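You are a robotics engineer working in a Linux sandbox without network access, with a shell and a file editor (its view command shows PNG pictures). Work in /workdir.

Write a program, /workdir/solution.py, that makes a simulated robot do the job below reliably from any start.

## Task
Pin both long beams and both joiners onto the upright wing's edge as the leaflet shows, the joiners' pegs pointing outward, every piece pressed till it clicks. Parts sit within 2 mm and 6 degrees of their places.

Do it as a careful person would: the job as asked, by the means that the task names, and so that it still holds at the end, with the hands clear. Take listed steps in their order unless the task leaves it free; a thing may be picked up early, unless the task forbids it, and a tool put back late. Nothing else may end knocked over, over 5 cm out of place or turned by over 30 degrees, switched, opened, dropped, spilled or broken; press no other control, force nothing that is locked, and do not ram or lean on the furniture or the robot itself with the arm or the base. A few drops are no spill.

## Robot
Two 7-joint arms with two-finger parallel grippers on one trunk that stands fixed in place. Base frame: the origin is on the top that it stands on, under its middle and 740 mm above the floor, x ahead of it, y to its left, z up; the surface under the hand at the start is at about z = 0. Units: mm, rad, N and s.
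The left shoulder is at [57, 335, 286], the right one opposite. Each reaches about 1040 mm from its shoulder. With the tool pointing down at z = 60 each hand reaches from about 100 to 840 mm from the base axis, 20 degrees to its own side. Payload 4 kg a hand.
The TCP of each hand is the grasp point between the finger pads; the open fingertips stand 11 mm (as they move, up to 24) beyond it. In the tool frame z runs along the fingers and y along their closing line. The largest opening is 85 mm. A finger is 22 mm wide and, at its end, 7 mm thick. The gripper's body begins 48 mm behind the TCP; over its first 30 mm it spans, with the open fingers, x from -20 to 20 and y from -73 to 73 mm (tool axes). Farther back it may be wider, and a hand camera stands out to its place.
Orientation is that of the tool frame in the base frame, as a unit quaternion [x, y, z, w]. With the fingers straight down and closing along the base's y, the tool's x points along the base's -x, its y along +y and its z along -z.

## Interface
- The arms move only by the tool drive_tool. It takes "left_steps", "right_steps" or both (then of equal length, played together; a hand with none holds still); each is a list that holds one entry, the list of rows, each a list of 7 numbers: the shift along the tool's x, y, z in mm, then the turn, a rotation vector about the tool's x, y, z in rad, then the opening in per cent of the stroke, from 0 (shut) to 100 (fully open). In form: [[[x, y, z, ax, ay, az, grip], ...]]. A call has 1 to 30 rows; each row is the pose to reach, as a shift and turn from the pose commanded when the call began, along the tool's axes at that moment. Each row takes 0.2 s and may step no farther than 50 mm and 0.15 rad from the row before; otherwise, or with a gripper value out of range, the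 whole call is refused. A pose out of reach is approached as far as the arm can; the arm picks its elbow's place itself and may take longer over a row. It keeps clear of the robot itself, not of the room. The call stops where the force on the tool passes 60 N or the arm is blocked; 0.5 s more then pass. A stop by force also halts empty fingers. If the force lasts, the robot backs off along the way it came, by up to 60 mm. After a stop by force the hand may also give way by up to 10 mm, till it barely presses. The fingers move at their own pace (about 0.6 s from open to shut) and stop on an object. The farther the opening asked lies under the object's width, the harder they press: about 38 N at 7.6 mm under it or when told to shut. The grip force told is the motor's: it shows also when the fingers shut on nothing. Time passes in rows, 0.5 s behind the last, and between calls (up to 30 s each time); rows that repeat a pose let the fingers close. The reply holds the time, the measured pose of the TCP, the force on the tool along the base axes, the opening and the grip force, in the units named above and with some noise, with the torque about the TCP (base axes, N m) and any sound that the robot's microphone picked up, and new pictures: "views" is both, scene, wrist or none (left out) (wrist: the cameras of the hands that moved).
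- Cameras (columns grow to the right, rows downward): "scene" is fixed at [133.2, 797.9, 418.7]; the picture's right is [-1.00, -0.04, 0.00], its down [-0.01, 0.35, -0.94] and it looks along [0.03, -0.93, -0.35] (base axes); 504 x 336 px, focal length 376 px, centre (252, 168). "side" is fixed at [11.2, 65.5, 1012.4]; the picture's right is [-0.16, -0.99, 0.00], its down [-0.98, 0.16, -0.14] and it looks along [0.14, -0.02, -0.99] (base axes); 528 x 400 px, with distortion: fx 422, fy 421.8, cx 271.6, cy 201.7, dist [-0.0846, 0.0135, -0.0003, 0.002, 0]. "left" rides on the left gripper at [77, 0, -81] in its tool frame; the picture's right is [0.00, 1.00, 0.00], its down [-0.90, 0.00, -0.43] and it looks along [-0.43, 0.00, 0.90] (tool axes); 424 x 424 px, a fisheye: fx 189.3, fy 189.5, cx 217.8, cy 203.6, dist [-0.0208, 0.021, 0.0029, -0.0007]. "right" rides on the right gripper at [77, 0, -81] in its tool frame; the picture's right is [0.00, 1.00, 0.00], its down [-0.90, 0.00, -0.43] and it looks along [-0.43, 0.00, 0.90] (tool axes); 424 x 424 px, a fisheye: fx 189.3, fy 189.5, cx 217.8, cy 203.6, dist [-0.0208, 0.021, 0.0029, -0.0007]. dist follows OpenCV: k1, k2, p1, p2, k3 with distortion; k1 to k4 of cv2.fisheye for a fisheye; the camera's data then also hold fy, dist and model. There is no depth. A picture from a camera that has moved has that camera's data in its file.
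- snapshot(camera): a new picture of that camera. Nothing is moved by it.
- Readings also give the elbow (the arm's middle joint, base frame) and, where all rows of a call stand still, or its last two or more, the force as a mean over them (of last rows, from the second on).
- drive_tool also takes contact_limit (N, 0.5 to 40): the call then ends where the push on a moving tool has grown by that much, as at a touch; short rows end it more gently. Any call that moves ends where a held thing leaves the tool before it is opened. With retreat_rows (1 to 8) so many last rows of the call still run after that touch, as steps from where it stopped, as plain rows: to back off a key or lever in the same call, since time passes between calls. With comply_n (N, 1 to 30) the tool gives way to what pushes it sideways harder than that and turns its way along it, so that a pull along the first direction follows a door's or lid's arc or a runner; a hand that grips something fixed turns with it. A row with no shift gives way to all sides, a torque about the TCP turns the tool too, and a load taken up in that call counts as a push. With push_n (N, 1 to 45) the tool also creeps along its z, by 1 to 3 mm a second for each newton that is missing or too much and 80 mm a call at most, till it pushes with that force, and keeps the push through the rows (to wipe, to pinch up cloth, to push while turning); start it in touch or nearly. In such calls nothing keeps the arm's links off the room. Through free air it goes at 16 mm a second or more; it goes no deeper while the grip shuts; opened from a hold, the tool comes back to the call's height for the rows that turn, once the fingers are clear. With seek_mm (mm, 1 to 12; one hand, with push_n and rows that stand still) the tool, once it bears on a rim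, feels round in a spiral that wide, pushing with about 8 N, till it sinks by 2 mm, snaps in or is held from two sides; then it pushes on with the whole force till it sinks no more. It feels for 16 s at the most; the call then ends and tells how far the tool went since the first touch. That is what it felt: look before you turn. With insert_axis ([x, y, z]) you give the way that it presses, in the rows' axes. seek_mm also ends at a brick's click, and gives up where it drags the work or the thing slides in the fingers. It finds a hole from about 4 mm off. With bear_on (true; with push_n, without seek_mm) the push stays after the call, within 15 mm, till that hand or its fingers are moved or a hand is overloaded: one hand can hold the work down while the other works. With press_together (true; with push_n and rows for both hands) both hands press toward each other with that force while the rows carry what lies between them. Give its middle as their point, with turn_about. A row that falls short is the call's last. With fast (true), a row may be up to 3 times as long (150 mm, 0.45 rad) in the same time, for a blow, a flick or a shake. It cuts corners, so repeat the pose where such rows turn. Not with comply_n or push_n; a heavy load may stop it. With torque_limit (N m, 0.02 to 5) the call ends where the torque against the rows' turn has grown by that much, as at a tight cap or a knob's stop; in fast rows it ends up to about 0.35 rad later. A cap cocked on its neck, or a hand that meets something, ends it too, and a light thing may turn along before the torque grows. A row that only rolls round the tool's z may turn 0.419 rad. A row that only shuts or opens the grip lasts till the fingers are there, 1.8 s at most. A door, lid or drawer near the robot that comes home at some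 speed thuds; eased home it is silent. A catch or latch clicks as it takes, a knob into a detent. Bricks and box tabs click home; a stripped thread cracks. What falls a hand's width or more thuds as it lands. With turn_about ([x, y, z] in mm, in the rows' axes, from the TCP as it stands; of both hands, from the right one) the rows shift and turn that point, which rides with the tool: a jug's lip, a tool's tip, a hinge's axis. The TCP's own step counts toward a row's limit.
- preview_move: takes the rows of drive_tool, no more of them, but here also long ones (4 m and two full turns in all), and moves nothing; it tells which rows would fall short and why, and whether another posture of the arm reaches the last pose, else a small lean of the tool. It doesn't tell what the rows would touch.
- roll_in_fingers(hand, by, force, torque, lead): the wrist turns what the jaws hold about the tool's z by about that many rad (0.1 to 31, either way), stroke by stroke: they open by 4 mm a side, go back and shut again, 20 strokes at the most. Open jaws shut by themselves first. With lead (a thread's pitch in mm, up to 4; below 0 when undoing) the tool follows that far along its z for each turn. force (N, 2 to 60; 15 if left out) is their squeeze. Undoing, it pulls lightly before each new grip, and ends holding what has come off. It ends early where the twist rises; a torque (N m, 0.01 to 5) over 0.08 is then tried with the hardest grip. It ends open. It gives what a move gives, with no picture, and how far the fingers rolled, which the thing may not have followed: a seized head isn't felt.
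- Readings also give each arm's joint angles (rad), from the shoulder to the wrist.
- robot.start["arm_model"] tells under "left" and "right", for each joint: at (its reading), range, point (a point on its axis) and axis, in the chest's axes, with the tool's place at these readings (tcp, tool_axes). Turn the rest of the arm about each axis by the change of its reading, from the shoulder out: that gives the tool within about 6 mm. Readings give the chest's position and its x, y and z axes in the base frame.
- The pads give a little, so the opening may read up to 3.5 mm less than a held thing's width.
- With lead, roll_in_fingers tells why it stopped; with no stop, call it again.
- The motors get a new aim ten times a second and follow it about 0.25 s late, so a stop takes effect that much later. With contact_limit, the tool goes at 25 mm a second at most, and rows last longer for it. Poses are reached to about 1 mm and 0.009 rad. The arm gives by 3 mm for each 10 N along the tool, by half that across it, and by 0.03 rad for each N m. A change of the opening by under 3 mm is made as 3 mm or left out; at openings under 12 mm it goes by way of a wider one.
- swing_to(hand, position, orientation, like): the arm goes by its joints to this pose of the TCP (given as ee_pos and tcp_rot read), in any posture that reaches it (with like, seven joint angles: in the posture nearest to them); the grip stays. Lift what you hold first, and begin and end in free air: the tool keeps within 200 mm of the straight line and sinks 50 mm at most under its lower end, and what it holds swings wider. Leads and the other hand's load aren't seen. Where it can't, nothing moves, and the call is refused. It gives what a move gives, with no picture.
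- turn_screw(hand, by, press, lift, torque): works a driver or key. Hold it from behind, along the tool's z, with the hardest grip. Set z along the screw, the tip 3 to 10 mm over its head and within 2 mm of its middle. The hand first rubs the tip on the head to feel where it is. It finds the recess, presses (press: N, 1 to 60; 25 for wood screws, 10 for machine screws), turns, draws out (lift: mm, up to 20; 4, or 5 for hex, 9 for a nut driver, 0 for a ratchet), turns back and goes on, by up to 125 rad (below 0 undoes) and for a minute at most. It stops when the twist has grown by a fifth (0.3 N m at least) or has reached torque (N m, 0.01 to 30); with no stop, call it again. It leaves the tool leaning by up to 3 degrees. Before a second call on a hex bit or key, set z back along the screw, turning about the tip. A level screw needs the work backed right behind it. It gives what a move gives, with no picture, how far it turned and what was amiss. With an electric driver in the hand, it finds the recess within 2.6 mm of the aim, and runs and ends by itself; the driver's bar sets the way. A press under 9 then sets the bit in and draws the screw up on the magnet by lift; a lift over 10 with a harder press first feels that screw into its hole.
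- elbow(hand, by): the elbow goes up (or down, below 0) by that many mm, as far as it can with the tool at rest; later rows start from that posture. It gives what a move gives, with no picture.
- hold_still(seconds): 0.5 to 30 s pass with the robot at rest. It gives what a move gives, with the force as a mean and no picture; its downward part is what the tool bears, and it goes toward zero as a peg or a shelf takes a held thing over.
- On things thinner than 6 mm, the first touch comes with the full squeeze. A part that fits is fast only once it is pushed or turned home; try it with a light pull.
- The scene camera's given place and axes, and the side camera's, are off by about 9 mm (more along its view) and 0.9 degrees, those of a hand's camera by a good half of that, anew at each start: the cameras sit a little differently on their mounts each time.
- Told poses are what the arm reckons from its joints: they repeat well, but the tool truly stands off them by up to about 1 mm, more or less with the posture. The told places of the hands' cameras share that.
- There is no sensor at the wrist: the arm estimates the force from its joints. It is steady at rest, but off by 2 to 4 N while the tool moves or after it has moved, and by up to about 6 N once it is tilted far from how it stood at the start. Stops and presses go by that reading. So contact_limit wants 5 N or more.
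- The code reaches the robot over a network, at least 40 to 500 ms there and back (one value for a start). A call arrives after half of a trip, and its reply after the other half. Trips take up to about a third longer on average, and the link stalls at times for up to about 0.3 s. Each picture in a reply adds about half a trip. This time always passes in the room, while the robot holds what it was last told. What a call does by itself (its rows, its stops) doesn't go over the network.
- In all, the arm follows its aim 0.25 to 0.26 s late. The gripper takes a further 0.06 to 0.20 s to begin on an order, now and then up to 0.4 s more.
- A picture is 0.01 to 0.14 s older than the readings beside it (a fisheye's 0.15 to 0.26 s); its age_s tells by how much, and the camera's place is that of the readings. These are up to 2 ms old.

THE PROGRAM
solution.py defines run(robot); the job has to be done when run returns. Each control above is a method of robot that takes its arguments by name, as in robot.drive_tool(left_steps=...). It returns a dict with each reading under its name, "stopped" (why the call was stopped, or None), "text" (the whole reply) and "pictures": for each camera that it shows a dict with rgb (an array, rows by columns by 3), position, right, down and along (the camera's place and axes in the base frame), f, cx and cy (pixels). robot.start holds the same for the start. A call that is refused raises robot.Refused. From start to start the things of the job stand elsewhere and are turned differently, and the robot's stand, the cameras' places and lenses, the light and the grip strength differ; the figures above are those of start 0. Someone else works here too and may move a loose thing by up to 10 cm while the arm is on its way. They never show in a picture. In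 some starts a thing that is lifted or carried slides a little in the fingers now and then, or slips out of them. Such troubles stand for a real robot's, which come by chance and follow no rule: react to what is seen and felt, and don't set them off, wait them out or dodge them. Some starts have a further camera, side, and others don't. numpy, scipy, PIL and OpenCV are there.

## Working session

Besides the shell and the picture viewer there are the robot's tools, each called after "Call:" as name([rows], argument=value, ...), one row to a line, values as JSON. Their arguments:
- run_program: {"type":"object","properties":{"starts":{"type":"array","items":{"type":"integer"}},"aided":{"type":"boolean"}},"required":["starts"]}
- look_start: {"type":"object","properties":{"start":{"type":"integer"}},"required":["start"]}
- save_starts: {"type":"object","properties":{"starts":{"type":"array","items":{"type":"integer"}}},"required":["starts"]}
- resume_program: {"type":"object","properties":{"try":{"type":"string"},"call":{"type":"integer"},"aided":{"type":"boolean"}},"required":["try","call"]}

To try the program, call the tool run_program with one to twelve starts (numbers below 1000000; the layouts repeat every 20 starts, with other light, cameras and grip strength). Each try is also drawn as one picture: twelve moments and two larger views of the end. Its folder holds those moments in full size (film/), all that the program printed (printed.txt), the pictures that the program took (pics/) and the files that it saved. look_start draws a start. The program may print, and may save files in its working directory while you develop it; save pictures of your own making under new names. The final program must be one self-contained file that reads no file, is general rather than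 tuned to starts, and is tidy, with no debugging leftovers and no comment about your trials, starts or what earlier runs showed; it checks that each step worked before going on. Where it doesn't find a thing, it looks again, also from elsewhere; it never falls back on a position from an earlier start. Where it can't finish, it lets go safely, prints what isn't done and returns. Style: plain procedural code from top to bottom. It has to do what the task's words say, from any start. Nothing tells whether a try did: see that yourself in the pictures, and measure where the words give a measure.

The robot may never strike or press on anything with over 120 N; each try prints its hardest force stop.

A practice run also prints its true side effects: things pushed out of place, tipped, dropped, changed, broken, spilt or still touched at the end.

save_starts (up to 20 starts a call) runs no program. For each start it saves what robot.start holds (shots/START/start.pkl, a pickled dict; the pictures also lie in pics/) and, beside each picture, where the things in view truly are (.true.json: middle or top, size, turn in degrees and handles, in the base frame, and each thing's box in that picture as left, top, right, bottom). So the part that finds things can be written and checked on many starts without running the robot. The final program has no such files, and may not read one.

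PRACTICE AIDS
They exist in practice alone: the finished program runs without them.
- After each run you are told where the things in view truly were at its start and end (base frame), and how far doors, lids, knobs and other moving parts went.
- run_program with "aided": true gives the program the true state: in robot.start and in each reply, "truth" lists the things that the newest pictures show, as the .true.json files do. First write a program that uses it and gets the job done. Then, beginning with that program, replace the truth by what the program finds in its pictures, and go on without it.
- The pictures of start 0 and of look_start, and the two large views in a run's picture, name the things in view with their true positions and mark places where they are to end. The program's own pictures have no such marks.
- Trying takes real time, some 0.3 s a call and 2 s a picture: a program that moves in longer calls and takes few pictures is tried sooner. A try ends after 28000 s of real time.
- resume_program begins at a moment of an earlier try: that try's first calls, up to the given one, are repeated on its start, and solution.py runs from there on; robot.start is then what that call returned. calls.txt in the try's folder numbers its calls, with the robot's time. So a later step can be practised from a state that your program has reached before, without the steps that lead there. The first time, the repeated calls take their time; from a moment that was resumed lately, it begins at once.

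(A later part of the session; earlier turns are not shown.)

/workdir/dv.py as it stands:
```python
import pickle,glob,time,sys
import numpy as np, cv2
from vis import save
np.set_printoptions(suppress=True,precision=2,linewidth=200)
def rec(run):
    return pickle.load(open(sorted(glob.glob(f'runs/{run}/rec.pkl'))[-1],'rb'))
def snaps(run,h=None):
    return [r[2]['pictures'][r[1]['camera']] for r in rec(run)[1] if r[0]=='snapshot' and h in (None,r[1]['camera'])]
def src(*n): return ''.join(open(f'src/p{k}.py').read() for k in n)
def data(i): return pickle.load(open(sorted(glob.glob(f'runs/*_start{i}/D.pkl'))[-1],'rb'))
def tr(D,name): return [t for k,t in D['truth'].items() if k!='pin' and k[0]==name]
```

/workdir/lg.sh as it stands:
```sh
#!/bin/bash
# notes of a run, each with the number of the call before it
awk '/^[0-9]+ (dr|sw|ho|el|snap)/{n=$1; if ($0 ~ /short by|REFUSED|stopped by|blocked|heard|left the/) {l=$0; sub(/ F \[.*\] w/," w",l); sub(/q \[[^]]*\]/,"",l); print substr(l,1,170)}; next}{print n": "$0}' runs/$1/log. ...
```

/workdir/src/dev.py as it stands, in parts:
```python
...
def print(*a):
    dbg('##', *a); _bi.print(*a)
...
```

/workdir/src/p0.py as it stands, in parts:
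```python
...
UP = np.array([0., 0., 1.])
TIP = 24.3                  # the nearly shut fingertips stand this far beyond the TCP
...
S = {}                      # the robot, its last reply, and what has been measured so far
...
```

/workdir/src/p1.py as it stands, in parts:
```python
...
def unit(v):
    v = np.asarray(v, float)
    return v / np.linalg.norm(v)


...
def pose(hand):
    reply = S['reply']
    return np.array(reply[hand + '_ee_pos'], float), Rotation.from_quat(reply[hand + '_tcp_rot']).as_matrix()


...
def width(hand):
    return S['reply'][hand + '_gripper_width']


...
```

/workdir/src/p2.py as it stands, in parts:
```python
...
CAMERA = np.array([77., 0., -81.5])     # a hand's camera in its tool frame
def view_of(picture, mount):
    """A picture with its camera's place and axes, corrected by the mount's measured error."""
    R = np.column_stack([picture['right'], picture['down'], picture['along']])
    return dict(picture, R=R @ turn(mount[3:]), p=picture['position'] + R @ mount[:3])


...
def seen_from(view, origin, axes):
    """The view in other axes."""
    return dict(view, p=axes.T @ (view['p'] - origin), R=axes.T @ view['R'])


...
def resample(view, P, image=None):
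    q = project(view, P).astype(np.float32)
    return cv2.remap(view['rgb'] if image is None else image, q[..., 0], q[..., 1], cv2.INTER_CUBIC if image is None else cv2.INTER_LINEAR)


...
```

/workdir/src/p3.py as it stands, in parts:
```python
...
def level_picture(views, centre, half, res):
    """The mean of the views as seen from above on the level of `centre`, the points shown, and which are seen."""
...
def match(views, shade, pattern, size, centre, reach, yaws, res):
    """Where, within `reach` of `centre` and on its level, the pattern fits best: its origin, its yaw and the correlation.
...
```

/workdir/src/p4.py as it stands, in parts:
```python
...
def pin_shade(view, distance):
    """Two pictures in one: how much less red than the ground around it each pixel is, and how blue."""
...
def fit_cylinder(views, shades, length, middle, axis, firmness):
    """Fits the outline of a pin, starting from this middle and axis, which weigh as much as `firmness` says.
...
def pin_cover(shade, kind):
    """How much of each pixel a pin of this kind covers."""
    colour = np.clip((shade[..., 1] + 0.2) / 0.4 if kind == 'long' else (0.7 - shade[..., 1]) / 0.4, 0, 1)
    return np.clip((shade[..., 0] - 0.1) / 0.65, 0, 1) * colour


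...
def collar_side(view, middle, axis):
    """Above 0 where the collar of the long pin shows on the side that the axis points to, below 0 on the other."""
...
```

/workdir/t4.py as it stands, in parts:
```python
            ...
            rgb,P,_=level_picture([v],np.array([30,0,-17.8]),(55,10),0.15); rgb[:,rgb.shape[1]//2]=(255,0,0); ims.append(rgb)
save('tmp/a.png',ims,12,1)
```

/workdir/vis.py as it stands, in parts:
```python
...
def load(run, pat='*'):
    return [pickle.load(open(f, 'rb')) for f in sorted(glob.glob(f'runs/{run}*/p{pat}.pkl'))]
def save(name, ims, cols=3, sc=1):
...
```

Call:
run_program(starts=[0,1,2,3], aided=true)

```text
start 0: the program ran to its end; ended at 973 s after 597 calls; force stops 0; side effects: wing short1 is still touched; picture: runs/029_start0/film.png
truly, at the start (base frame, mm): long pin middle [204.0, 258.0, 8.0], turned -167.0 degrees; long pin middle [282.0, 265.0, 3.0], turned 53.0 degrees; short pin middle [167.0, 239.0, 8.0], turned 142.0 degrees; short pin middle [208.0, 314.0, 3.0], turned -134.0 degrees; long beam middle [227.0, -260.0, 16.0], turned -90.0 degrees; long beam middle [267.0, -260.0, 16.0], turned -90.0 degrees; joiner middle [190.0, -226.0, 16.0], turned -90.0 degrees; joiner middle [190.0, -296.0, 16.0], turned -90.0 degrees; wing leaflet middle [485.0, -117.0, 133.0], turned -104.0 degrees; upright wing middle [200.0, -10.0, 58.0], turned -90.0 degrees; slotted holder middle [200.0, -10.0, 19.0], turned -90.0 degrees; pin tray middle [210.0, 221.0, 10.0], turned -81.0 degrees; beam tray middle [230.0, -260.0, 7.0], turned -90.0 degrees
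truly, at the end (base frame, mm): long pin middle [200.0, -74.0, 106.0], turned -177.0 degrees; short pin middle [199.0, -24.0, 112.0], turned -138.0 degrees; short pin middle [200.0, 14.0, 102.0], turned -48.0 degrees; short pin middle [208.0, 314.0, 3.0], turned -132.0 degrees; long beam middle [227.0, -260.0, 16.0], turned -90.0 degrees; long beam middle [267.0, -260.0, 16.0], turned -90.0 degrees; joiner middle [190.0, -226.0, 16.0], turned -90.0 degrees; upright wing middle [200.0, -10.0, 58.0], turned -90.0 degrees; slotted holder middle [200.0, -10.0, 19.0], turned -90.0 degrees; beam tray middle [230.0, -260.0, 7.0], turned -90.0 degrees; pin tray middle [210.0, 221.0, 10.0], turned -81.0 degrees; wing leaflet middle [485.0, -117.0, 133.0], turned -104.0 degrees
trouble no click

start 1: the program ran to its end; ended at 1391 s after 851 calls; force stops 0; side effects: wing beam0 is still touched; picture: runs/029_start1/film.png
truly, at the start (base frame, mm): long pin middle [210.0, 135.0, 3.0], turned -106.0 degrees; long pin middle [266.0, 277.0, 8.0], turned 49.0 degrees; short pin middle [141.0, 212.0, 3.0], turned -73.0 degrees; long beam middle [226.0, -271.0, 16.0], turned -97.0 degrees; long beam middle [266.0, -275.0, 16.0], turned -97.0 degrees; joiner middle [193.0, -233.0, 16.0], turned -96.0 degrees; joiner middle [186.0, -303.0, 16.0], turned -96.0 degrees; wing leaflet middle [490.0, 32.0, 133.0], turned -73.0 degrees; beam tray middle [229.0, -271.0, 7.0], turned -96.0 degrees; upright wing middle [200.0, -10.0, 58.0], turned -90.0 degrees; pin tray middle [220.0, 230.0, 10.0], turned -90.0 degrees; slotted holder middle [200.0, -10.0, 19.0], turned -90.0 degrees
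truly, at the end (base frame, mm): long pin middle [200.0, -74.0, 106.0], turned 44.0 degrees; long pin middle [200.0, 62.0, 106.0], turned 15.0 degrees; short pin middle [200.0, 38.0, 110.0], turned 72.0 degrees; long beam middle [200.0, 6.0, 106.0], turned -90.0 degrees; long beam middle [266.0, -275.0, 16.0], turned -97.0 degrees; joiner middle [200.0, -78.0, 106.0], turned -90.0 degrees; upright wing middle [200.0, -10.0, 58.0], turned -90.0 degrees; slotted holder middle [200.0, -10.0, 19.0], turned -90.0 degrees; beam tray middle [229.0, -271.0, 7.0], turned -96.0 degrees; wing leaflet middle [490.0, 32.0, 133.0], turned -73.0 degrees; pin tray middle [221.0, 235.0, 10.0], turned -88.0 degrees
trouble no click

start 2: the program ran to its end; ended at 1463 s after 827 calls; force stops 0; side effects: none; picture: runs/029_start2/film.png
truly, at the start (base frame, mm): long pin middle [234.0, 75.0, 3.0], turned -52.0 degrees; long pin middle [268.0, 208.0, 8.0], turned 30.0 degrees; short pin middle [184.0, 294.0, 3.0], turned 4.0 degrees; short pin middle [230.0, 216.0, 8.0], turned 25.0 degrees; short pin middle [254.0, 249.0, 8.0], turned 103.0 degrees; short pin middle [162.0, 88.0, 3.0], turned 138.0 degrees; long beam middle [227.0, -310.0, 16.0], turned -90.0 degrees; long beam middle [267.0, -310.0, 16.0], turned -90.0 degrees; joiner middle [190.0, -276.0, 16.0], turned -90.0 degrees; joiner middle [190.0, -346.0, 16.0], turned -90.0 degrees; wing leaflet middle [462.0, -38.0, 133.0], turned -83.0 degrees; upright wing middle [200.0, -60.0, 58.0], turned -90.0 degrees; pin tray middle [220.0, 180.0, 10.0], turned -90.0 degrees; slotted holder middle [200.0, -60.0, 19.0], turned -90.0 degrees; beam tray middle [230.0, -310.0, 7.0], turned -90.0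 degrees
truly, at the end (base frame, mm): long pin middle [200.0, -124.0, 105.0], turned 159.0 degrees; long pin middle [200.0, 12.0, 106.0], turned 166.0 degrees; long beam middle [200.0, -68.0, 114.0], turned -90.0 degrees; long beam middle [200.0, -44.0, 106.0], turned -90.0 degrees; joiner middle [200.0, 17.0, 114.0], turned 90.0 degrees; joiner middle [200.0, -128.0, 106.0], turned -89.0 degrees; upright wing middle [200.0, -60.0, 58.0], turned -90.0 degrees; slotted holder middle [200.0, -60.0, 19.0], turned -90.0 degrees; pin tray middle [220.0, 182.0, 10.0], turned -90.0 degrees; wing leaflet middle [462.0, -38.0, 133.0], turned -83.0 degrees; beam tray middle [230.0, -310.0, 7.0], turned -90.0 degrees
done

start 3: the program ran to its end; ended at 489 s after 290 calls; force stops 0; side effects: wing long0 is still touched; picture: runs/029_start3/film.png
truly, at the start (base frame, mm): long pin middle [248.0, 108.0, 8.0], turned -67.0 degrees; long pin middle [223.0, 205.0, 8.0], turned -21.0 degrees; short pin middle [206.0, 228.0, 3.0], turned 143.0 degrees; short pin middle [273.0, 121.0, 8.0], turned -18.0 degrees; short pin middle [223.0, 108.0, 8.0], turned 68.0 degrees; short pin middle [317.0, 149.0, 8.0], turned -92.0 degrees; long beam middle [275.0, -307.0, 16.0], turned -93.0 degrees; long beam middle [315.0, -309.0, 16.0], turned -93.0 degrees; joiner middle [240.0, -271.0, 16.0], turned -93.0 degrees; joiner middle [237.0, -341.0, 16.0], turned -93.0 degrees; wing leaflet middle [534.0, 0.0, 133.0], turned -73.0 degrees; upright wing middle [250.0, -60.0, 58.0], turned -90.0 degrees; pin tray middle [270.0, 180.0, 10.0], turned -90.0 degrees; beam tray middle [279.0, -307.0, 7.0], turned -93.0 degrees; slotted holder middle [250.0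, -60.0, 19.0], turned -90.0 degrees
truly, at the end (base frame, mm): long pin middle [251.0, -125.0, 106.0], turned 7.0 degrees; long pin middle [250.0, 12.0, 106.0], turned 167.0 degrees; long beam middle [275.0, -307.0, 16.0], turned -93.0 degrees; long beam middle [315.0, -309.0, 16.0], turned -93.0 degrees; joiner middle [240.0, -271.0, 16.0], turned -93.0 degrees; joiner middle [237.0, -341.0, 16.0], turned -93.0 degrees; upright wing middle [250.0, -60.0, 58.0], turned -90.0 degrees; slotted holder middle [250.0, -60.0, 19.0], turned -90.0 degrees; beam tray middle [279.0, -307.0, 7.0], turned -93.0 degrees; wing leaflet middle [534.0, 0.0, 133.0], turned -73.0 degrees; pin tray middle [270.0, 180.0, 10.0], turned -90.0 degrees
trouble no click
```

```bash
cd /workdir && for s in 0 3; do echo "--- $s"; ./lg.sh 029_start$s | grep -vE 'collar|touch T|: width|rough' | cut -c1-150; done
```

```text
--- 0
38: wing [199.68019037 -5.50060922 102. ] -89.75 0.77714247
67: CK ===== set_pin ('long',0) 67
70: tray (array([210.4869624 ,221.15138703,19. ]),(-81.2)) 0.8480175
79: pin long [204.7 257.4 6.4] [-0.27 0.96 -0.1 ] 0.98 [([204,258,8],-167,93)]
79: grip risk 0.05 side 106 pitch 0 open 12 [206.1 250. 29.7]
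87 drR 151 22 [206.6,289.1,349.9] w 12.3 right hand out of reach,approached as far as the arm can: row 9 (row 9: joint 7 at its end (1 is at the shoul
89 drR 171 14 [138.1,243.8,349.2] w 12.3 right hand out of reach,approached as far as the arm can: row 11 (row 11: joint 6 at its end (1 is at the sho
90 drR 172 4 [134.8,241.1,348.6] w 12.3 q right hand out of reach,approached as far as the arm can: row 1 (row 1: joint 6 at its end (1 is at the shou
101: grip risk 0.05 side 106 pitch 0 open 12 [206.1 250. 29.7]
110: tray (array([210.4869624 ,220.85138703,19. ]),(-80.8)) 0.884999
119: pin long [180. 263.5 8.6] [0.19 0.98 0.08] -0.04 []
128: pin long [282.4 264.9 1.4] [-0.67 0.73 0.15] 0.96 [([282,265,3],53,93)]
128: grip risk 0.02 side 132 pitch 0 open 12 [287.5 259.3 24.7]
143: grip risk 0.02 side -48 pitch 0 open 12 [287.1 259.7 24.7]
166: pin long [339.3 240.9 1. ] [-0.66 0.75 -0.03] 0.96 [([339,241,3],53,93)]
166: grip risk 0.01 side 132 pitch 0 open 12 [344.3 235.3 24.7]
184: grip risk 0.01 side -48 pitch 0 open 12 [334.4 246.5 24.7]
202: meet True [-0.3 0. 3.1]
204: both 4.8 6.4
213: in hand [-0.1 1.2 7.5] 0.85 [39.6 -0.1 -7.5] 0 0.91 4.8
224: edge [0.2 0.2 0. ] [199.9 -5.3 102. ] -90 0.78
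230: down (0,0) True 5.5 [ 0.4 -0. 5.5] [1.1 1.8 1.7] 4.8
238 drL 413 2 [199.8,62.1,134] w 4.8 q heard: snap
238: pushed -0.9 [-0.1 -0.7 0.4] [-0.4 0.4 5.9] 4.8
241: CK ===== set_pin ('long',17) 241
260: pin long [219. 165.6 7. ] [-0.21 0.97 -0.11] 0.98 [([218,165,8],-165,93)]
260: grip risk 0.02 side 102 pitch 0 open 12 [220.6 158.3 29.7]
277: grip risk 0.02 side 102 pitch 0 open 12 [220.6 158.3 29.7]
294: meet True [-0.4 0.4 4.7]
296: both 4.8 6.4
305: in hand [-0.1 1.1 7.5] 0.84 [40.1 0.4 -7.5] -1.5 0.91 4.8
316: edge [-0.2 0. 0. ] [199.8 -5.3 102. ] -90 0.77
322: down (0,0) True 5.7 [ 0.3 -0.2 5.7] [1.5 0.5 2.2] 4.8
332 drL 566 2 [200.4,-74.7,134.2] w 4.8 q heard: snap
332: pushed -2.3 [0.6 0. 0.1] [ 0.5 -1.9 5.5] 4.8
335: CK ===== set_pin ('short',6) 335
351: pin short [249.7 196.8 9.6] [ 0.12 0.99 -0.02] 0.79 [([250,199,8],-32,96)]
360: pin short [237.2 222.2 -12. ] [-0.1 0.97 0.23] 0.76 []
373: pin short [168. 237.9 6.8] [0.68 0.71 0.2 ] 0.96 [([167,238,8],143,84)]
373: grip risk 0.44 side 9 pitch 0 open 19 [165.1 237.4 29.7]
396: pin short [347.4 235.5 2.6] [0.95 0.16 0.26] 0.97 [([347,236,3],105,84)]
396: grip risk 0.14 side 10 pitch 0 open 12 [338.5 234. 24.7]
413: meet True [-0.2 0.2 3.6]
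415: both 4.8 6.4
424: in hand [0.2 1.3 7.5] 0.85 [34.4 -0.4 -7.5] 0 0.97 4.8
435: edge [0.3 0.2 0. ] [200.1 -5. 102. ] -89.9 0.73
441: down (0,0) True 1.3 [-0.1 -0.6 1.3] [ 1.5 -1.1 -1.4] 4.8
447 drL 743 2 [199.7,14.6,128.3] w 4.8 q heard: snap
447: pushed -3.5 [-0.4 -0.8 -0.1] [ 1.4 -1. 8.4] 4.8
450: CK ===== set_pin ('short',11) 450
466: pin short [249.7 196.4 10.4] [ 0.12 0.99 -0.03] 0.78 [([250,198,8],-33,96)]
475: pin short [192.9 204.3 -6.1] [-0.14 0.95 0.27] 0.3 []
487: pin short [287.7 140.4 2. ] [0.65 0.73 0.21] 0.95 [([287,141,3],-39,84)]
487: grip risk 0.11 side -42 pitch 0 open 22 [292.9 135.8 24.7]
510: pin short [309. 75. 1.] [0.65 0.76 0.06] 0.98 [([309,75,3],-40,84)]
510: grip risk 0.14 side -131 pitch 0 open 12 [314.9 81.8 24.7]
528: meet True [-0.3 -0. 3.6]
530: both 4.8 5.9
539: in hand [1.7 1.6 7.5] 0.84 [32.7 -0.3 -7.5] 0 0.97 4.8
550: edge [-0.2 0.1 0. ] [200. -4.9 102. ] -89.9 0.73
556: down (0,0) True 7.3 [ 0.1 -0.6 7.3] [1.5 1.1 1.1] 4.8
560: down (0.9,0) True 7.3 [-0.2 -0.7 7.3] [1.3 0.6 0.4] 4.8
564: down (-0.9,0) True 9.6 [-0.2 0.5 9.6] [ 0.2 0.8 -0.8] 4.8
568: down (0,0.8) True 7.5 [-0.2 0. 7.5] [ 1.1 -0.4 0.6] 4.8
572: down (0,-0.8) True 8.1 [0.3 0. 8.1] [0.5 0.1 1. ] 4.8
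576: down (1.8,0) True 7.4 [ 0.2 -1.4 7.4] [ 1.3 0.5 -0.7] 4.8
580: down (-1.8,0) True 9.3 [0.2 2.1 9.3] [ 1.4 -0.2 -1.9] 4.8
584: down (0.9,0.8) True 7.3 [-0.9 -0.8 7.3] [ 0. -0.2 0. ] 4.8
588: down (-0.9,-0.8) True 9.4 [1. 1.3 9.4] [ 0.9 0.5 -0.5] 4.8
592: down (0.9,-0.8) True 7.3 [ 0.3 -1.2 7.3] [1.6 1.7 0.3] 4.8
596: down (-0.9,0.8) True 9.3 [-0.4 1.2 9.3] [1.5 0.8 0.2] 4.8
597: ## trouble no click
--- 3
38: wing [249.68019037 -55.75060922 102. ] -90 0.79046917
67: CK ===== set_pin ('long',0) 67
70: tray (array([269.41634617,179.43766494,19. ]),(-90)) 0.8731562
79: pin long [222.8 204.3 7.5] [ 0.37 0.92 -0.14] 0.98 [([223,205,8],-21,93)]
79: grip risk 0.27 side 0 pitch 0 open 30 [225.8 204.3 29.7]
102: pin long [132.5 205.5 2.6] [ 0.96 -0.04 -0.28] 0.94 [([132,206,3],-122,93)]
102: grip risk 0.01 side -3 pitch 0 open 12 [125. 205.9 24.7]
114: grip risk 0.01 side -3 pitch 0 open 12 [125. 205.9 24.7]
131: meet True [0.4 0.5 3.8]
133: both 4.7 6
142: in hand [-0.5 0.7 7.5] 0.87 [40.6 -0.2 -7.5] 0 0.95 4.7
153: edge [-0.2 0.2 0. ] [249.4 -55.5 102. ] -90 0.79
159: down (0,0) True 4.1 [ 0.3 -0.4 4.1] [-0.6 1.2 -0.2] 4.7
168 drL 280 2 [249.1,12.1,134] w 4.7 q heard: snap
168: pushed -3.1 [-0.3 -0.6 -0.6] [-0.3 -0.1 5.2] 4.7
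171: CK ===== set_pin ('long',17) 171
188: pin long [247.6 107.4 7.4] [ 0.95 0.25 -0.17] 0.96 [([248,108,8],-72,93)]
188: grip risk 1.46 side 105 pitch -40 open 30 [244.3 114. 31.1]
212: pin long [121.1 104.6 1.9] [0.96 0.26 0.09] 0.96 [([122,105,3],112,93)]
212: grip risk 0.01 side -165 pitch 0 open 12 [128.4 106.6 24.7]
228: grip risk 0.01 side 15 pitch 0 open 12 [113.9 102.7 24.7]
245: meet True [0.6 0.2 3.1]
247: both 4.7 4.7
256: in hand [-0.3 0.8 7.5] 0.89 [39.8 -0.1 -7.5] 0 0.91 4.7
267: edge [-0.1 -0.2 0. ] [249.3 -55.8 102. ] -90 0.78
273: down (0,0) True 7.5 [-0.8 -0.6 7.5] [-0.3 0.9 1.7] 4.7
277: down (0.9,0) False -0.1 [ 1.2 -0.4 0. ] [ 0. -0.3 -0.6] 4.7
290: pushed -10.5 [ 1.2 -0.7 -0.6] [ 0.2 4.6 18.4] 4.7
290: ## trouble no click
```

```bash
cd /workdir && for s in 1 2; do echo "--- $s"; ./lg.sh 029_start$s | grep -vE 'collar|touch T|: width|rough|: pin |grip risk|tray|both|meet' | cut -c1-150; done
```

```text
--- 1
39: wing [199.31980963 -5.50060922 102. ] -89.75 0.7510383
69: CK ===== set_pin ('long',0) 69
109: touch False [-0.3 0. -5.3]
174: in hand [-0.9 2.2 7.5] 0.83 [41.1 -1.8 -7.5] 0 0.75 4.9
185: edge [0.1 0.2 0. ] [199.4 -5.4 102. ] -90 0.75
192: down (0,0) True 5.6 [0.8 0.1 5.6] [ 2.8 -0.8 2. ] 4.3
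200 drL 338 2 [200.1,63.8,135.7] w 4.3 q heard: snap
200: pushed -0.8 [ 0.7 -0.6 0.6] [0.8 1.4 5.2] 4.3
203: CK ===== set_pin ('long',17) 203
331: in hand [-0.9 2.2 7.5] 0.84 [41.4 -1. -7.5] -1 0.77 4.9
342: edge [ 0. -0.5 0. ] [199.4 -5.9 102. ] -89.9 0.77
348: down (0,0) True 5 [0. 0.5 5. ] [2. 0.1 0.6] 4.9
357 drL 598 2 [199.7,-73.4,135.5] w 4.9 q heard: snap
357: pushed -2.2 [0.1 0.2 0.1] [1.2 0.9 5.8] 4.9
360: CK ===== set_pin ('short',6) 360
449: in hand [-0.4 2.3 7.5] 0.84 [23.3 8.7 -7.5] 18 0.54 0
495: in hand [-0.9 2.3 7.5] 0.8 [36.3 -1.3 -7.5] 0 0.95 4.9
506: edge [0.3 0.2 0. ] [199.8 -5.7 102. ] -89.9 0.69
512: down (0,0) True 7.3 [-0.1 0. 7.3] [1.5 0. 1.5] 4.9
516: down (0.9,0) True 5.3 [ 0.4 -1.1 5.3] [-0.7 -1.4 1.2] 4.9
526 drL 886 2 [200.4,14.4,129.5] w 4.9 q heard: snap
526: pushed -2.7 [ 0.7 -1.2 -0.8] [ 1.3 -0.2 4. ] 4.9
529: CK ===== set_pin ('short',11) 529
576: in hand [-0.9 2.3 7.5] 0.83 [34.9 -1.5 -7.5] 0 0.95 4.9
587: edge [-0.1 -0.1 0. ] [199.7 -5.9 102. ] -90 0.69
593: down (0,0) True 4.9 [ 0. -0.6 4.9] [ 1.9 -1.1 0.8] 4.9
602 drL 1015 2 [199.7,-24.9,128.7] w 4.9 q heard: snap
602: pushed -2.3 [ 0. -0.5 -0.2] [-0.3 -1.6 5.8] 4.9
605: CK ===== set_beam (0,4) 605
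612: beam [ 225. -270.2 20. ] -96.8 0.79 [(B[226,-271,16],-97,0)]
633: edge [-0.2 0.5 0. ] [199.4 -5.4 102. ] -89.9 0.65
635: in hand [ 24. 0. -17.8] 0.2 0.51 [array([23.7,-0.4,24.4])]
639: down (0,0) True 2.6 [ 0.5 -0. 2.6] [ 2.2 -2.5 1.3] 7.3
652 drL 1080 2 [199.9,29.8,128.9] w 7.3 q heard: snap
652: pushed -7.8 [ 0.6 -0.8 1.1] [ 1.9 0. 25. ] 7.3
655: CK ===== set_joiner (17,0,0) 655
662: joiner [ 185.2 -298.2 20. ] -96.8 0.92 [(J[186,-303,16],-96,0)]
679: edge [-0.1 0.1 0. ] [199.3 -5.3 110. ] -90 0.64
681: in hand [array([ 5. ,-0.7,22.3])]
685: down (0,0) False 0 [ 0.4 -0.2 1.4] [ 1.8 -1.3 4.8] 7.3
694 drL 1135 2 [199.8,-73.9,128.1] w 7.3 q heard: snap
694: pushed -7.2 [ 0.4 -0.6 0.3] [ 1.2 -0.4 16.1] 7.3
697: CK ===== set_pin ('short',3) 697
743: in hand [-0.6 2. 7.5] 0.86 [36.6 -1.6 -7.5] 0 0.98 4.9
753: edge [ 0. -0.1 0. ] [199.3 -5.4 110. ] -90 0.63
757: down (0,0) True 5.9 [ 0.3 -0.5 5.9] [ 1.8 -2.6 0.2] 4.9
770 drL 1259 2 [200.1,39.7,137.7] w 4.9 q heard: snap
770: pushed -4.5 [ 0.8 -0.5 -0.9] [ 2.1 -1.1 12.4] 4.9
773: CK ===== set_pin ('short',14) 773
818: in hand [-0.5 2.6 7.5] 0.83 [35.7 -2.1 -7.5] -3 0.98 4.9
823 drL 1354 18 [268.9,230.3,161] w 0 heard: thud|stopped in row 11 (left hand): the held thing left the tool; the commanded pose is now the measured 
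830: edge [0.1 0. 0. ] [199.4 -5.4 110. ] -90 0.63
834: down (0,0) False 0 [0.2 0.2 0.5] [ 1.2 -2. -0.1] 0
851: pushed -13.6 [ 0.3 -0.2 -5.4] [-0.3 0.9 19.6] 0
851: ## trouble no click
--- 2
38: wing [200.43019037 -55.75060922 102. ] -90 0.81509924
67: CK ===== set_pin ('long',0) 67
84: touch False [ 0.5 1. -1.3]
160: in hand [0. 0.1 7.5] 0.8 [41.4 -0.2 -7.5] 0 0.96 4.9
171: edge [-0.2 0.1 0. ] [200.3 -55.7 102. ] -90 0.79
177: down (0,0) True 5 [ 0.2 -0.5 5. ] [-2.1 1. 3.2] 4.9
187 drL 342 2 [200.6,12.2,134.7] w 4.9 q heard: snap
187: pushed -3 [ 0.3 -0.3 -0.7] [-1.4 -1.8 7.3] 4.9
190: CK ===== set_pin ('long',17) 190
278: in hand [-0.6 -0.3 7.5] 0.83 [41.1 0. -7.5] 0 0.96 4.9
289: edge [-0.2 0.2 0. ] [200. -55.4 102. ] -90 0.8
295: down (0,0) True 4.1 [-0.1 0. 4.1] [-0.6 0.5 3.7] 4.9
306 drL 569 2 [199.9,-123.7,132.8] w 4.9 q heard: snap
306: pushed -4.7 [-0.1 -0.3 -2.3] [-2.1 -0.4 6.2] 4.9
309: CK ===== set_pin ('short',6) 309
353: in hand [-0.3 0.1 7.5] 0.81 [34.5 0.3 -7.5] -2.5 0.97 4.9
363: edge [0.2 0.1 0. ] [200.2 -55.3 102. ] -89.7 0.78
369: down (0,0) True 4.8 [-0.3 -0.4 4.8] [-0.1 0.8 2.5] 4.9
378 drL 702 2 [199.9,-37.5,127.8] w 4.9 q heard: snap
378: pushed -2.4 [-0.2 -0.4 -0.7] [-0.1 -0.5 7.3] 4.9
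381: CK ===== set_pin ('short',11) 381
448: in hand [-0.3 0.1 7.5] 0.81 [35.6 0.9 -7.5] 0 0.98 4.9
460: edge [-0.1 0.1 0. ] [200.1 -55.2 102. ] -90 0.73
466: down (0,0) True 6.8 [0.7 0.4 6.8] [-2.4 0.7 1.4] 4.9
470: down (0.9,0) True 0.3 [-0.1 -1.4 0.3] [-1.3 -0.3 3.3] 4.9
479 drL 885 2 [199.7,-77.7,128.5] w 4.9 q heard: snap
479: pushed -6.9 [-0.4 -1.6 -1.1] [-2.5 2.8 14.7] 4.9
482: CK ===== set_beam (0,4) 482
488: beam [ 266.7 -309.1 20. ] -90.2 0.79 [(B[267,-310,16],-90,0)]
509: edge [ 0. -0.8 0. ] [200.1 -56. 102. ] -89.7 0.67
511: in hand [ 24.4 0. -17.8] -0.8 0.39 [array([24.1,-0. ,22.4])]
515: down (0,0) True 1.6 [ 0.2 -0.3 1.6] [-1.1 0.3 1.9] 7.3
526 drL 954 2 [200.3,-19.6,127.9] w 7.3 q heard: snap
526: pushed -7.2 [ 0.4 -0.1 0.1] [-1.8 4.5 18.8] 7.3
529: CK ===== set_joiner (17,0,0) 529
536: joiner [ 190.2 -341.3 20. ] -91.2 0.91 [(J[190,-346,16],-90,0)]
553: edge [0.2 0. 0. ] [200.3 -56. 110. ] -90 0.64
555: in hand [array([ 4. ,-0.2,22.8])]
559: down (0,0) False 0 [ 0.3 -0.5 2.2] [-2.6 1.6 6.3] 7.7
567 drL 1015 2 [200.7,-124.1,128.8] w 7.7 q heard: snap
567: pushed -6.4 [ 0.4 -0.1 1. ] [-3.1 5.3 15.8] 7.7
570: CK ===== set_pin ('short',3) 570
637: in hand [-0.8 -0.1 7.5] 0.8 [36.3 1.2 -7.5] 0 0.99 4.9
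648: edge [-0.2 0.1 0. ] [200.2 -55.9 110. ] -89.6 0.63
652: down (0,0) True 4.4 [-0.1 -0.7 4.4] [-0.2 -1. 2.5] 4.9
661 drL 1188 2 [200.3,-13.7,136.9] w 4.9 q heard: snap
661: pushed -2.8 [ 0.4 -0.6 -1.4] [-1.4 -1.2 5.6] 4.9
664: CK ===== set_pin ('short',14) 664
710: in hand [-1. 0.1 7.5] 0.82 [36.4 0.4 -7.5] 0 0.98 4.9
721: edge [-0.2 0.6 0. ] [199.9 -55.3 110. ] -90 0.61
726: down (0,0) False 0 [ 0.7 -0.7 0.5] [-2.7 -0.3 3.2] 4.9
735 drL 1325 2 [200.5,-100.6,136.7] w 4.9 q heard: snap
735: pushed -7.2 [ 0.6 -0.9 -1.7] [-1.9 0.4 12.4] 4.9
738: CK ===== set_beam (3,10) 738
744: beam [ 226.6 -309.3 20. ] -90.2 0.78 [(B[227,-310,16],-90,0)]
765: edge [ 0.1 -0.2 0. ] [200. -55.5 110. ] -89.8 0.67
767: in hand [ 0.6 0.6 -17.8] -1.3 0.25 [array([ 0.7,-0.6,22.4])]
771: down (0,0) False 0.1 [-0. -0.5 1.5] [-1.8 2. 5.7] 7.3
782 drL 1394 2 [200.3,-67.9,136.1] w 7.3 q heard: snap
782: pushed -8.7 [ 0.3 -1. 0.3] [-2.8 5.1 21.9] 7.3
785: CK ===== set_joiner (0,1,180) 785
791: joiner [ 190.1 -271.3 20. ] -91.6 0.92 [(J[190,-276,16],-90,0)]
808: edge [0. 0. 0.] [200.1 -55.5 118. ] -90 0.73
810: in hand [array([ 5. ,0.3,22.2])]
815: down (0,0) True 1.5 [ 0.5 -0.9 1.5] [-3.2 1.2 4.3] 7.3
824 drL 1458 2 [200.7,11.8,135.5] w 7.3 q heard: snap
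824: pushed -5.7 [ 0.6 -0.7 -0.3] [-3.8 1.3 16.8] 7.3
827: ## done
```

```bash
cd /workdir && cat > t5.py <<'E'
from dv import *
exec(src(0,1,2,3,4,5,6,7))
ims=[]
for s in (0,1,2,3):
    V=pickle.load(open(f'runs/029_start{s}/V.pkl','rb'))[0]
    V=[v for v in V if abs(v['p'][2]-75)<8 and abs(v['p'][1])<20]
    for k in range(0,len(V),2):
        views=V[k:k+2]
        rgb,P,_=level_picture(views,np.array([27,0,3.]),(20,15),0.15)
        finger, lean, fit = match(views, darkness, finger_back, (TIP + 3, 14), 7.5 * UP, 6, [0.], 0.1)
        rgb=rgb.copy(); cv2.putText(rgb,'%d %.1f %.1f'%(s,*finger[:2]),(2,260),0,0.5,(255,0,0))
        r=int((TIP+finger[0]-7)/0.15); rgb[r,::3]=(255,0,0)
        ims.append(rgb)
save('tmp/a.png',ims,7,1)
E
python3 t5.py; ./lg.sh 029_start1 | sed -n '3,45p' | cut -c1-130; ./lg.sh 029_start3 | grep collar
```

```text
72: tray (array([219.28704468,229.96082339,19. ]),(-90)) 0.8619776
81: pin long [265.7 277.3 7.6] [-0.64 0.77 -0.03] 0.98 [([266,277,8],49,93)]
81: grip risk 0.55 side 0 pitch 0 open 28 [263.7 277.3 29.7]
86: touch True [ 0.1 0.3 -1.4]
89: width 6.5
104: pin long [307.8 -61.9 12.6] [-0.01 -0. -1. ] 0.95 [([309,-62,12],-165,180)]
104: grip risk 0.00 side -143 pitch 0 open 12 [307.8 -61.9 29.7]
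109: touch False [-0.3 0. -5.3]
112: width 5.9
127: pin long [318.5 -56.8 2.6] [0.38 0.92 0.01] 0.98 [([319,-57,3],165,93)]
127: grip risk 0.01 side 68 pitch 0 open 12 [315.6 -63.7 24.7]
131: collar 0.02 60
134: collar 0.032 60
138: collar 0.06 60
141: collar 0.079 60
145: collar 0.1 61
145: grip risk 0.01 side -112 pitch 0 open 12 [321.3 -49.8 24.7]
150: touch True [-0.1 0.2 -0.4]
153: width 5.9
163: meet True [ 0.4 -0.3 2.5]
165: both 5.7 5.9
174: in hand [-0.9 2.2 7.5] 0.83 [41.1 -1.8 -7.5] 0 0.75 4.9
185: edge [0.1 0.2 0. ] [199.4 -5.4 102. ] -90 0.75
192: down (0,0) True 5.6 [0.8 0.1 5.6] [ 2.8 -0.8 2. ] 4.3
200 drL 338 2 [200.1,63.8,135.7] w 4.3 q heard: snap
200: pushed -0.8 [ 0.7 -0.6 0.6] [0.8 1.4 5.2] 4.3
203: CK ===== set_pin ('long',17) 203
221: pin long [209.8 134.9 1.5] [-0.97 0.23 0.12] 0.87 [([210,135,3],-106,93)]
221: grip risk 0.49 side 87 pitch -20 open 30 [209.9 136.9 27. ]
228: touch True [ 0.5 0.5 -1.2]
231: width 0
235: tray (array([220.78704468,235.26082339,19. ]),(-88.5)) 0.90512
245: pin long [ 197.8 156.6 -125.1] [-0.13 0.18 -0.97] 0 []
254: pin long [147.8 151.9 2.6] [0.86 0.51 0.09] 0.96 [([148,152,3],123,93)]
254: grip risk 0.01 side 31 pitch 0 open 12 [141.4 148.1 24.7]
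259: collar 0.026 60
262: collar 0.076 60
266: collar 0.101 60
266: grip risk 0.01 side -149 pitch 0 open 12 [141.8 148.3 24.7]
271: touch True [-0.5 -0.2 -0.6]
274: width 4.9
291: pin long [323.1 -59.8 3. ] [0.86 0.52 0.06] 0.98 [([324,-60,3],122,93)]
291: grip risk 0.01 side -149 pitch 0 open 12 [329.5 -55.9 24.7]
105: collar -0.001 55
108: collar -0.006 54
111: collar -0.007 55
114: collar -0.028 55
216: collar -0.016 55
219: collar -0.039 54
222: collar -0.029 54
225: collar -0.012 54
228: collar -0.031 54
```

View /workdir/tmp/a.png

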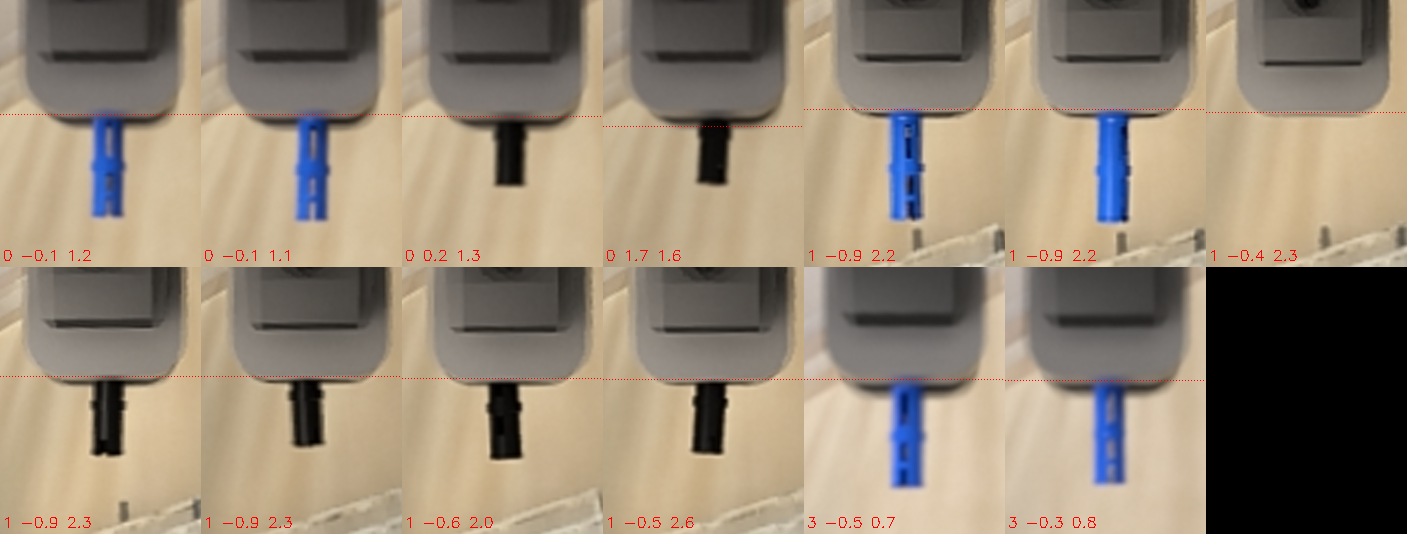

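```bash
cd /workdir && awk '/^(43[0-9]|44[0-5]|80[5-9]|81[0-9]|82[0-4]) /' runs/029_start1/log.txt | cut -c1-135; grep -n -A1 -E '^(438|440|807|809) ' runs/029_start1/log.txt | grep -E 'both|meet'; grep both runs/029_start*/log.txt | tr '\n' ';' | sed 's/runs.029_start//g; s/.log.txt:both//g'; python3 - <<'E'
from dv import *
st,r=rec('029_start1')
for i in range(430,446):
    rep=r[i-1][2]
    if 'left_gripper_width' in rep: print(i,rep['left_gripper_width'],rep['left_gripper_force'],rep['right_gripper_width'],rep['left_wrist_force'])
E
```

```text
430 drR 720 15 [263.7, 197.5, 81.5] F [1.8, -1.2, -0.1] w 5.9 q [0.2, 1.2, -1.0, 1.9, -0.0, 0.2, 0.8]  
431 swL 728 0 [303.3, 268.1, 310.6] F [4.7, 3.2, 1.4] w 12.7 q [-0.4, 0.3, 0.0, 1.9, -0.5, 1.7, -2.8]  
432 drL 730 6 [303.5, 268.5, 150.9] F [4.6, 0.5, 1.8] w 12.7 q   
433 hoR 732 0 [263.5, 197.4, 81.4] F [1.8, -1.1, -0.1] w 5.9 q [0.2, 1.2, -1.0, 1.9, -0.0, 0.2, 0.8]  
434 snap right
435 drL 733 3 [277.1, 255.0, 105.4] F [5.5, 2.3, 2.7] w 12.7 q   
436 drL 734 2 [272.3, 246.0, 98.1] F [4.0, 1.1, -0.3] w 12.7 q   
437 hoR 735 0 [263.5, 197.4, 81.4] F [1.8, -1.2, -0.1] w 5.9 q [0.2, 1.2, -1.0, 1.9, -0.0, 0.2, 0.8]  
438 drL 738 11 [269.1, 238.7, 91.1] F [5.3, 1.4, -1.5] w 12.7 q [-0.4, 0.8, -0.0, 2.2, -0.6, 1.0, -2.4] {'contact_limit': 5} stopped in
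439 drL 739 2 [269.2, 238.8, 91.1] F [4.9, 1.2, -1.5] w 12.7 q   
440 drL 740 4 [269.1, 238.8, 91.0] F [4.9, 0.7, -1.5] w 0.0 q   
441 drR 742 4 [263.3, 195.9, 80.3] F [1.0, -1.0, -0.5] w 14.0 q   
442 drL 743 4 [277.7, 254.4, 105.9] F [3.8, -0.7, -2.5] w 0.0 q   
443 drL 744 3 [304.1, 267.9, 151.4] F [4.3, -1.1, -0.1] w 0.0 q   
444 drL 746 2 [304.0, 267.9, 151.3] F [4.3, -1.3, -0.1] w 0.0 q   
445 hoR 747 0 [263.3, 195.9, 80.3] F [0.9, -1.0, -0.4] w 14.0 q [0.2, 1.2, -1.0, 1.9, -0.0, 0.2, 0.8]  
805 drL 1325 2 [272.7, 245.7, 97.1] F [5.0, 1.1, 0.4] w 12.7 q   
806 hoR 1326 0 [263.9, 197.1, 81.4] F [1.5, 0.6, 0.1] w 5.9 q [0.1, 1.2, -1.1, 1.9, 0.5, 0.2, 0.3]  
807 drL 1328 10 [267.7, 236.1, 88.6] F [7.0, 0.5, 0.7] w 12.7 q [-0.4, 0.8, -0.0, 2.2, -0.6, 1.0, -2.4] {'contact_limit': 5} stopped in
808 drL 1329 2 [267.7, 236.1, 88.6] F [6.9, 0.2, 0.5] w 12.7 q   
809 drL 1331 4 [268.1, 235.9, 89.1] F [3.5, -1.1, 2.3] w 4.9 q   
810 drR 1333 4 [263.9, 196.3, 80.5] F [1.2, 0.5, -0.7] w 14.0 q   
811 drL 1334 5 [277.7, 254.9, 105.1] F [4.4, 0.2, 0.4] w 4.9 q   
812 drL 1336 3 [303.8, 268.2, 150.8] F [3.7, 0.7, 0.7] w 4.9 q   
813 drL 1337 2 [303.6, 268.1, 150.7] F [3.7, 0.7, 0.8] w 4.9 q   
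814 hoR 1338 0 [264.0, 196.2, 80.3] F [1.2, 0.4, -0.7] w 14.0 q [0.1, 1.2, -1.1, 1.9, 0.5, 0.2, 0.3]  
815 snap right
816 drL 1339 2 [293.8, 268.2, 156.6] F [5.1, -0.4, 1.0] w 4.9 q   
817 hoR 1341 0 [264.0, 196.2, 80.3] F [1.3, 0.5, -0.7] w 14.0 q [0.1, 1.2, -1.1, 1.9, 0.5, 0.2, 0.3]  
818 snap right
819 drR 1342 2 [263.1, 196.3, 119.1] F [1.1, 1.1, -0.9] w 14.0 q   
820 drR 1345 9 [264.8, 196.6, 358.9] F [-0.6, 0.3, 0.6] w 14.0 q [1.1, 0.7, -0.3, 0.8, 0.2, 1.7, -0.2]  
821 drR 1346 2 [263.8, 197.0, 359.9] F [0.1, -0.2, -0.4] w 14.0 q   
822 swR 1352 0 [308.2, -583.3, 354.1] F [0.6, 1.5, 0.3] w 14.0 q [-0.7, 0.1, 0.1, 1.6, -0.0, 1.4, 0.0]  
823 drL 1354 18 [268.9, 230.3, 161.0] F [3.8, 0.1, 0.5] w 0.0 q [-0.5, 0.4, -0.3, 2.3, -0.5, 1.0, -1.5]  heard: thud|stopped in row 11 
824 drL 1359 18 [239.5, 164.9, 169.3] F [4.4, -0.2, 1.7] w 0.0 q [-0.4, 0.1, -0.9, 2.3, -0.2, 0.7, -0.0]  
505-meet True [ 0.1  0.2 -2. ]
508-both 0.0 5.9
931-meet True [0.1 0.4 1.9]
934-both 4.9 5.9
0 4.8 6.4;0 4.8 6.4;0 4.8 6.4;0 4.8 5.9;1 5.7 5.9;1 4.9 5.9;1 0.0 5.9;1 4.9 5.9;1 4.9 6.5;1 4.9 6.5;1 4.9 5.9;2 4.9 5.9;2 4.9 6.3;2 4.9 6.3;2 4.9 6.3;2 4.9 6.3;2 4.9 5.9;3 4.7 6.0;3 4.7 4.7;430 12.7 0.0 5.9 [0.7, -2.0, 0.5]
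431 12.7 0.0 5.9 [4.7, 3.2, 1.4]
432 12.7 0.1 5.9 [4.6, 0.5, 1.8]
433 12.7 0.0 5.9 [4.2, 0.8, 2.0]
435 12.7 0.0 5.9 [5.5, 2.3, 2.7]
436 12.7 0.0 5.9 [4.0, 1.1, -0.3]
437 12.7 0.0 5.9 [4.0, 1.0, -0.4]
438 12.7 0.1 5.9 [5.3, 1.4, -1.5]
439 12.7 0.0 5.9 [4.9, 1.2, -1.5]
440 0.0 29.3 5.9 [4.9, 0.7, -1.5]
441 0.0 29.5 14.0 [4.9, 0.8, -1.6]
442 0.0 29.9 14.0 [3.8, -0.7, -2.5]
443 0.0 29.4 14.0 [4.3, -1.1, -0.1]
444 0.0 30.0 14.0 [4.3, -1.3, -0.1]
445 0.0 30.2 14.0 [4.4, -1.1, 0.0]
```

```bash
cd /workdir && cat > t5.py <<'E'
from dv import *
exec(src(0,1,2,3,4,5,6,7))
ims=[]
for s in (0,1,2,3):
    st,r=rec(f'029_start{s}')
    for i,(n,kw,rep) in enumerate(r):
        if n=='snapshot' and kw['camera']=='right':
            S['reply']=r[i-1][2]; p,R=pose('right')
            if abs(R[2,2]+0.61)<0.02 and width('right')<8:
                v=seen_from(view_of(dict(rep['pictures']['right'],opening=0,position=p+R@CAMERA),np.zeros(6)),p,R*[1,-1,-1])
                x,y=np.arange(30,-8,-0.2),np.arange(-13,13,0.2)
                P=np.stack(np.broadcast_arrays(x[:,None],y[None],-21.3),-1)
                im=resample(v,P); cv2.putText(im,'%d %d %.1f'%(s,i+1,width('right')),(2,12),0,0.45,(255,0,0)); ims.append(im)
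save('tmp/a.png',ims,10,1.1)
E
python3 t5.py; ./lg.sh 029_start1 | awk -F: '$1>=360 && $1<450' | cut -c1-130
```

```text
360: CK ===== set_pin ('short',6) 360
381: pin short [232.5 172.4 8.3] [0.92 0.38 0.12] 0.94 [([232,173,8],-108,84)]
381: grip risk 0.09 side -158 pitch 0 open 12 [228.2 172.3 29.7]
388: touch True [ 0.1 0.4 -0.5]
391: width 5.9
406: pin short [295.5 -92.2 -93. ] [0.01 0.25 0.97] 0 []
419: pin short [361.6 -47.7 2.7] [0.93 0.36 0.05] 0.94 [([362,-48,3],108,84)]
419: grip risk 0.14 side -159 pitch 0 open 12 [370. -44.5 24.7]
424: touch True [ 0.3 -0.1 -0.4]
427: width 5.9
438: meet True [ 0.1 0.2 -2. ]
440: both 0 5.9
449: in hand [-0.4 2.3 7.5] 0.84 [23.3 8.7 -7.5] 18 0.54 0
```

View /workdir/tmp/a.png

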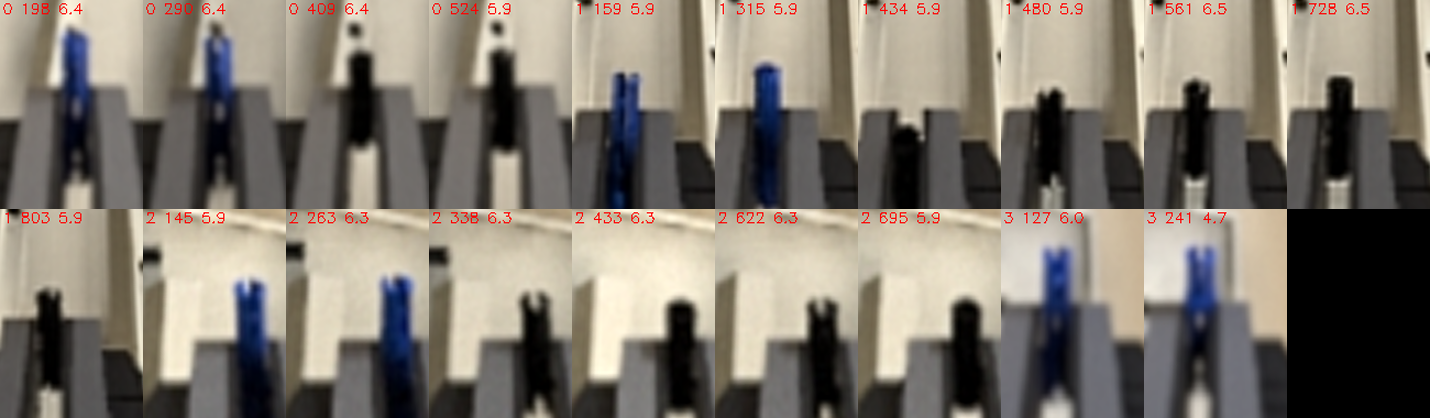

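```bash
cd /workdir && cat > t5.py <<'E'
from dv import *
exec(src(0,1,2,3,4,5,6,7))
ims=[]
for s in (0,1,2,3):
    C=pickle.load(open(f'runs/029_start{s}/V.pkl','rb'))[1]
    S.update(pickle.load(open(sorted(glob.glob(f'runs/029_start{s}/ck_*.pkl'))[0],'rb'))[0])
    for view,middle,axis in C:
        shade = pin_shade(view, np.linalg.norm(view['p'] - middle))
        m, a, score = fit_cylinder([view], [pin_cover(shade, 'long')], 24., middle, axis, 0.1)
        along, across = np.arange(-14, 14.05, 0.125), np.arange(-5,5,0.125)
        P = m + along[None,:, None] * a + across[:, None,None] * unit(np.cross(a, view['p'] - m))
        im=resample(view,P); cv2.putText(im,'%d %.3f'%(s,collar_side(view,middle,axis)),(2,12),0,0.45,(255,0,0)); ims.append(im)
save('tmp/a.png',ims,6,1)
E
python3 t5.py
```

```text
(no output)
```

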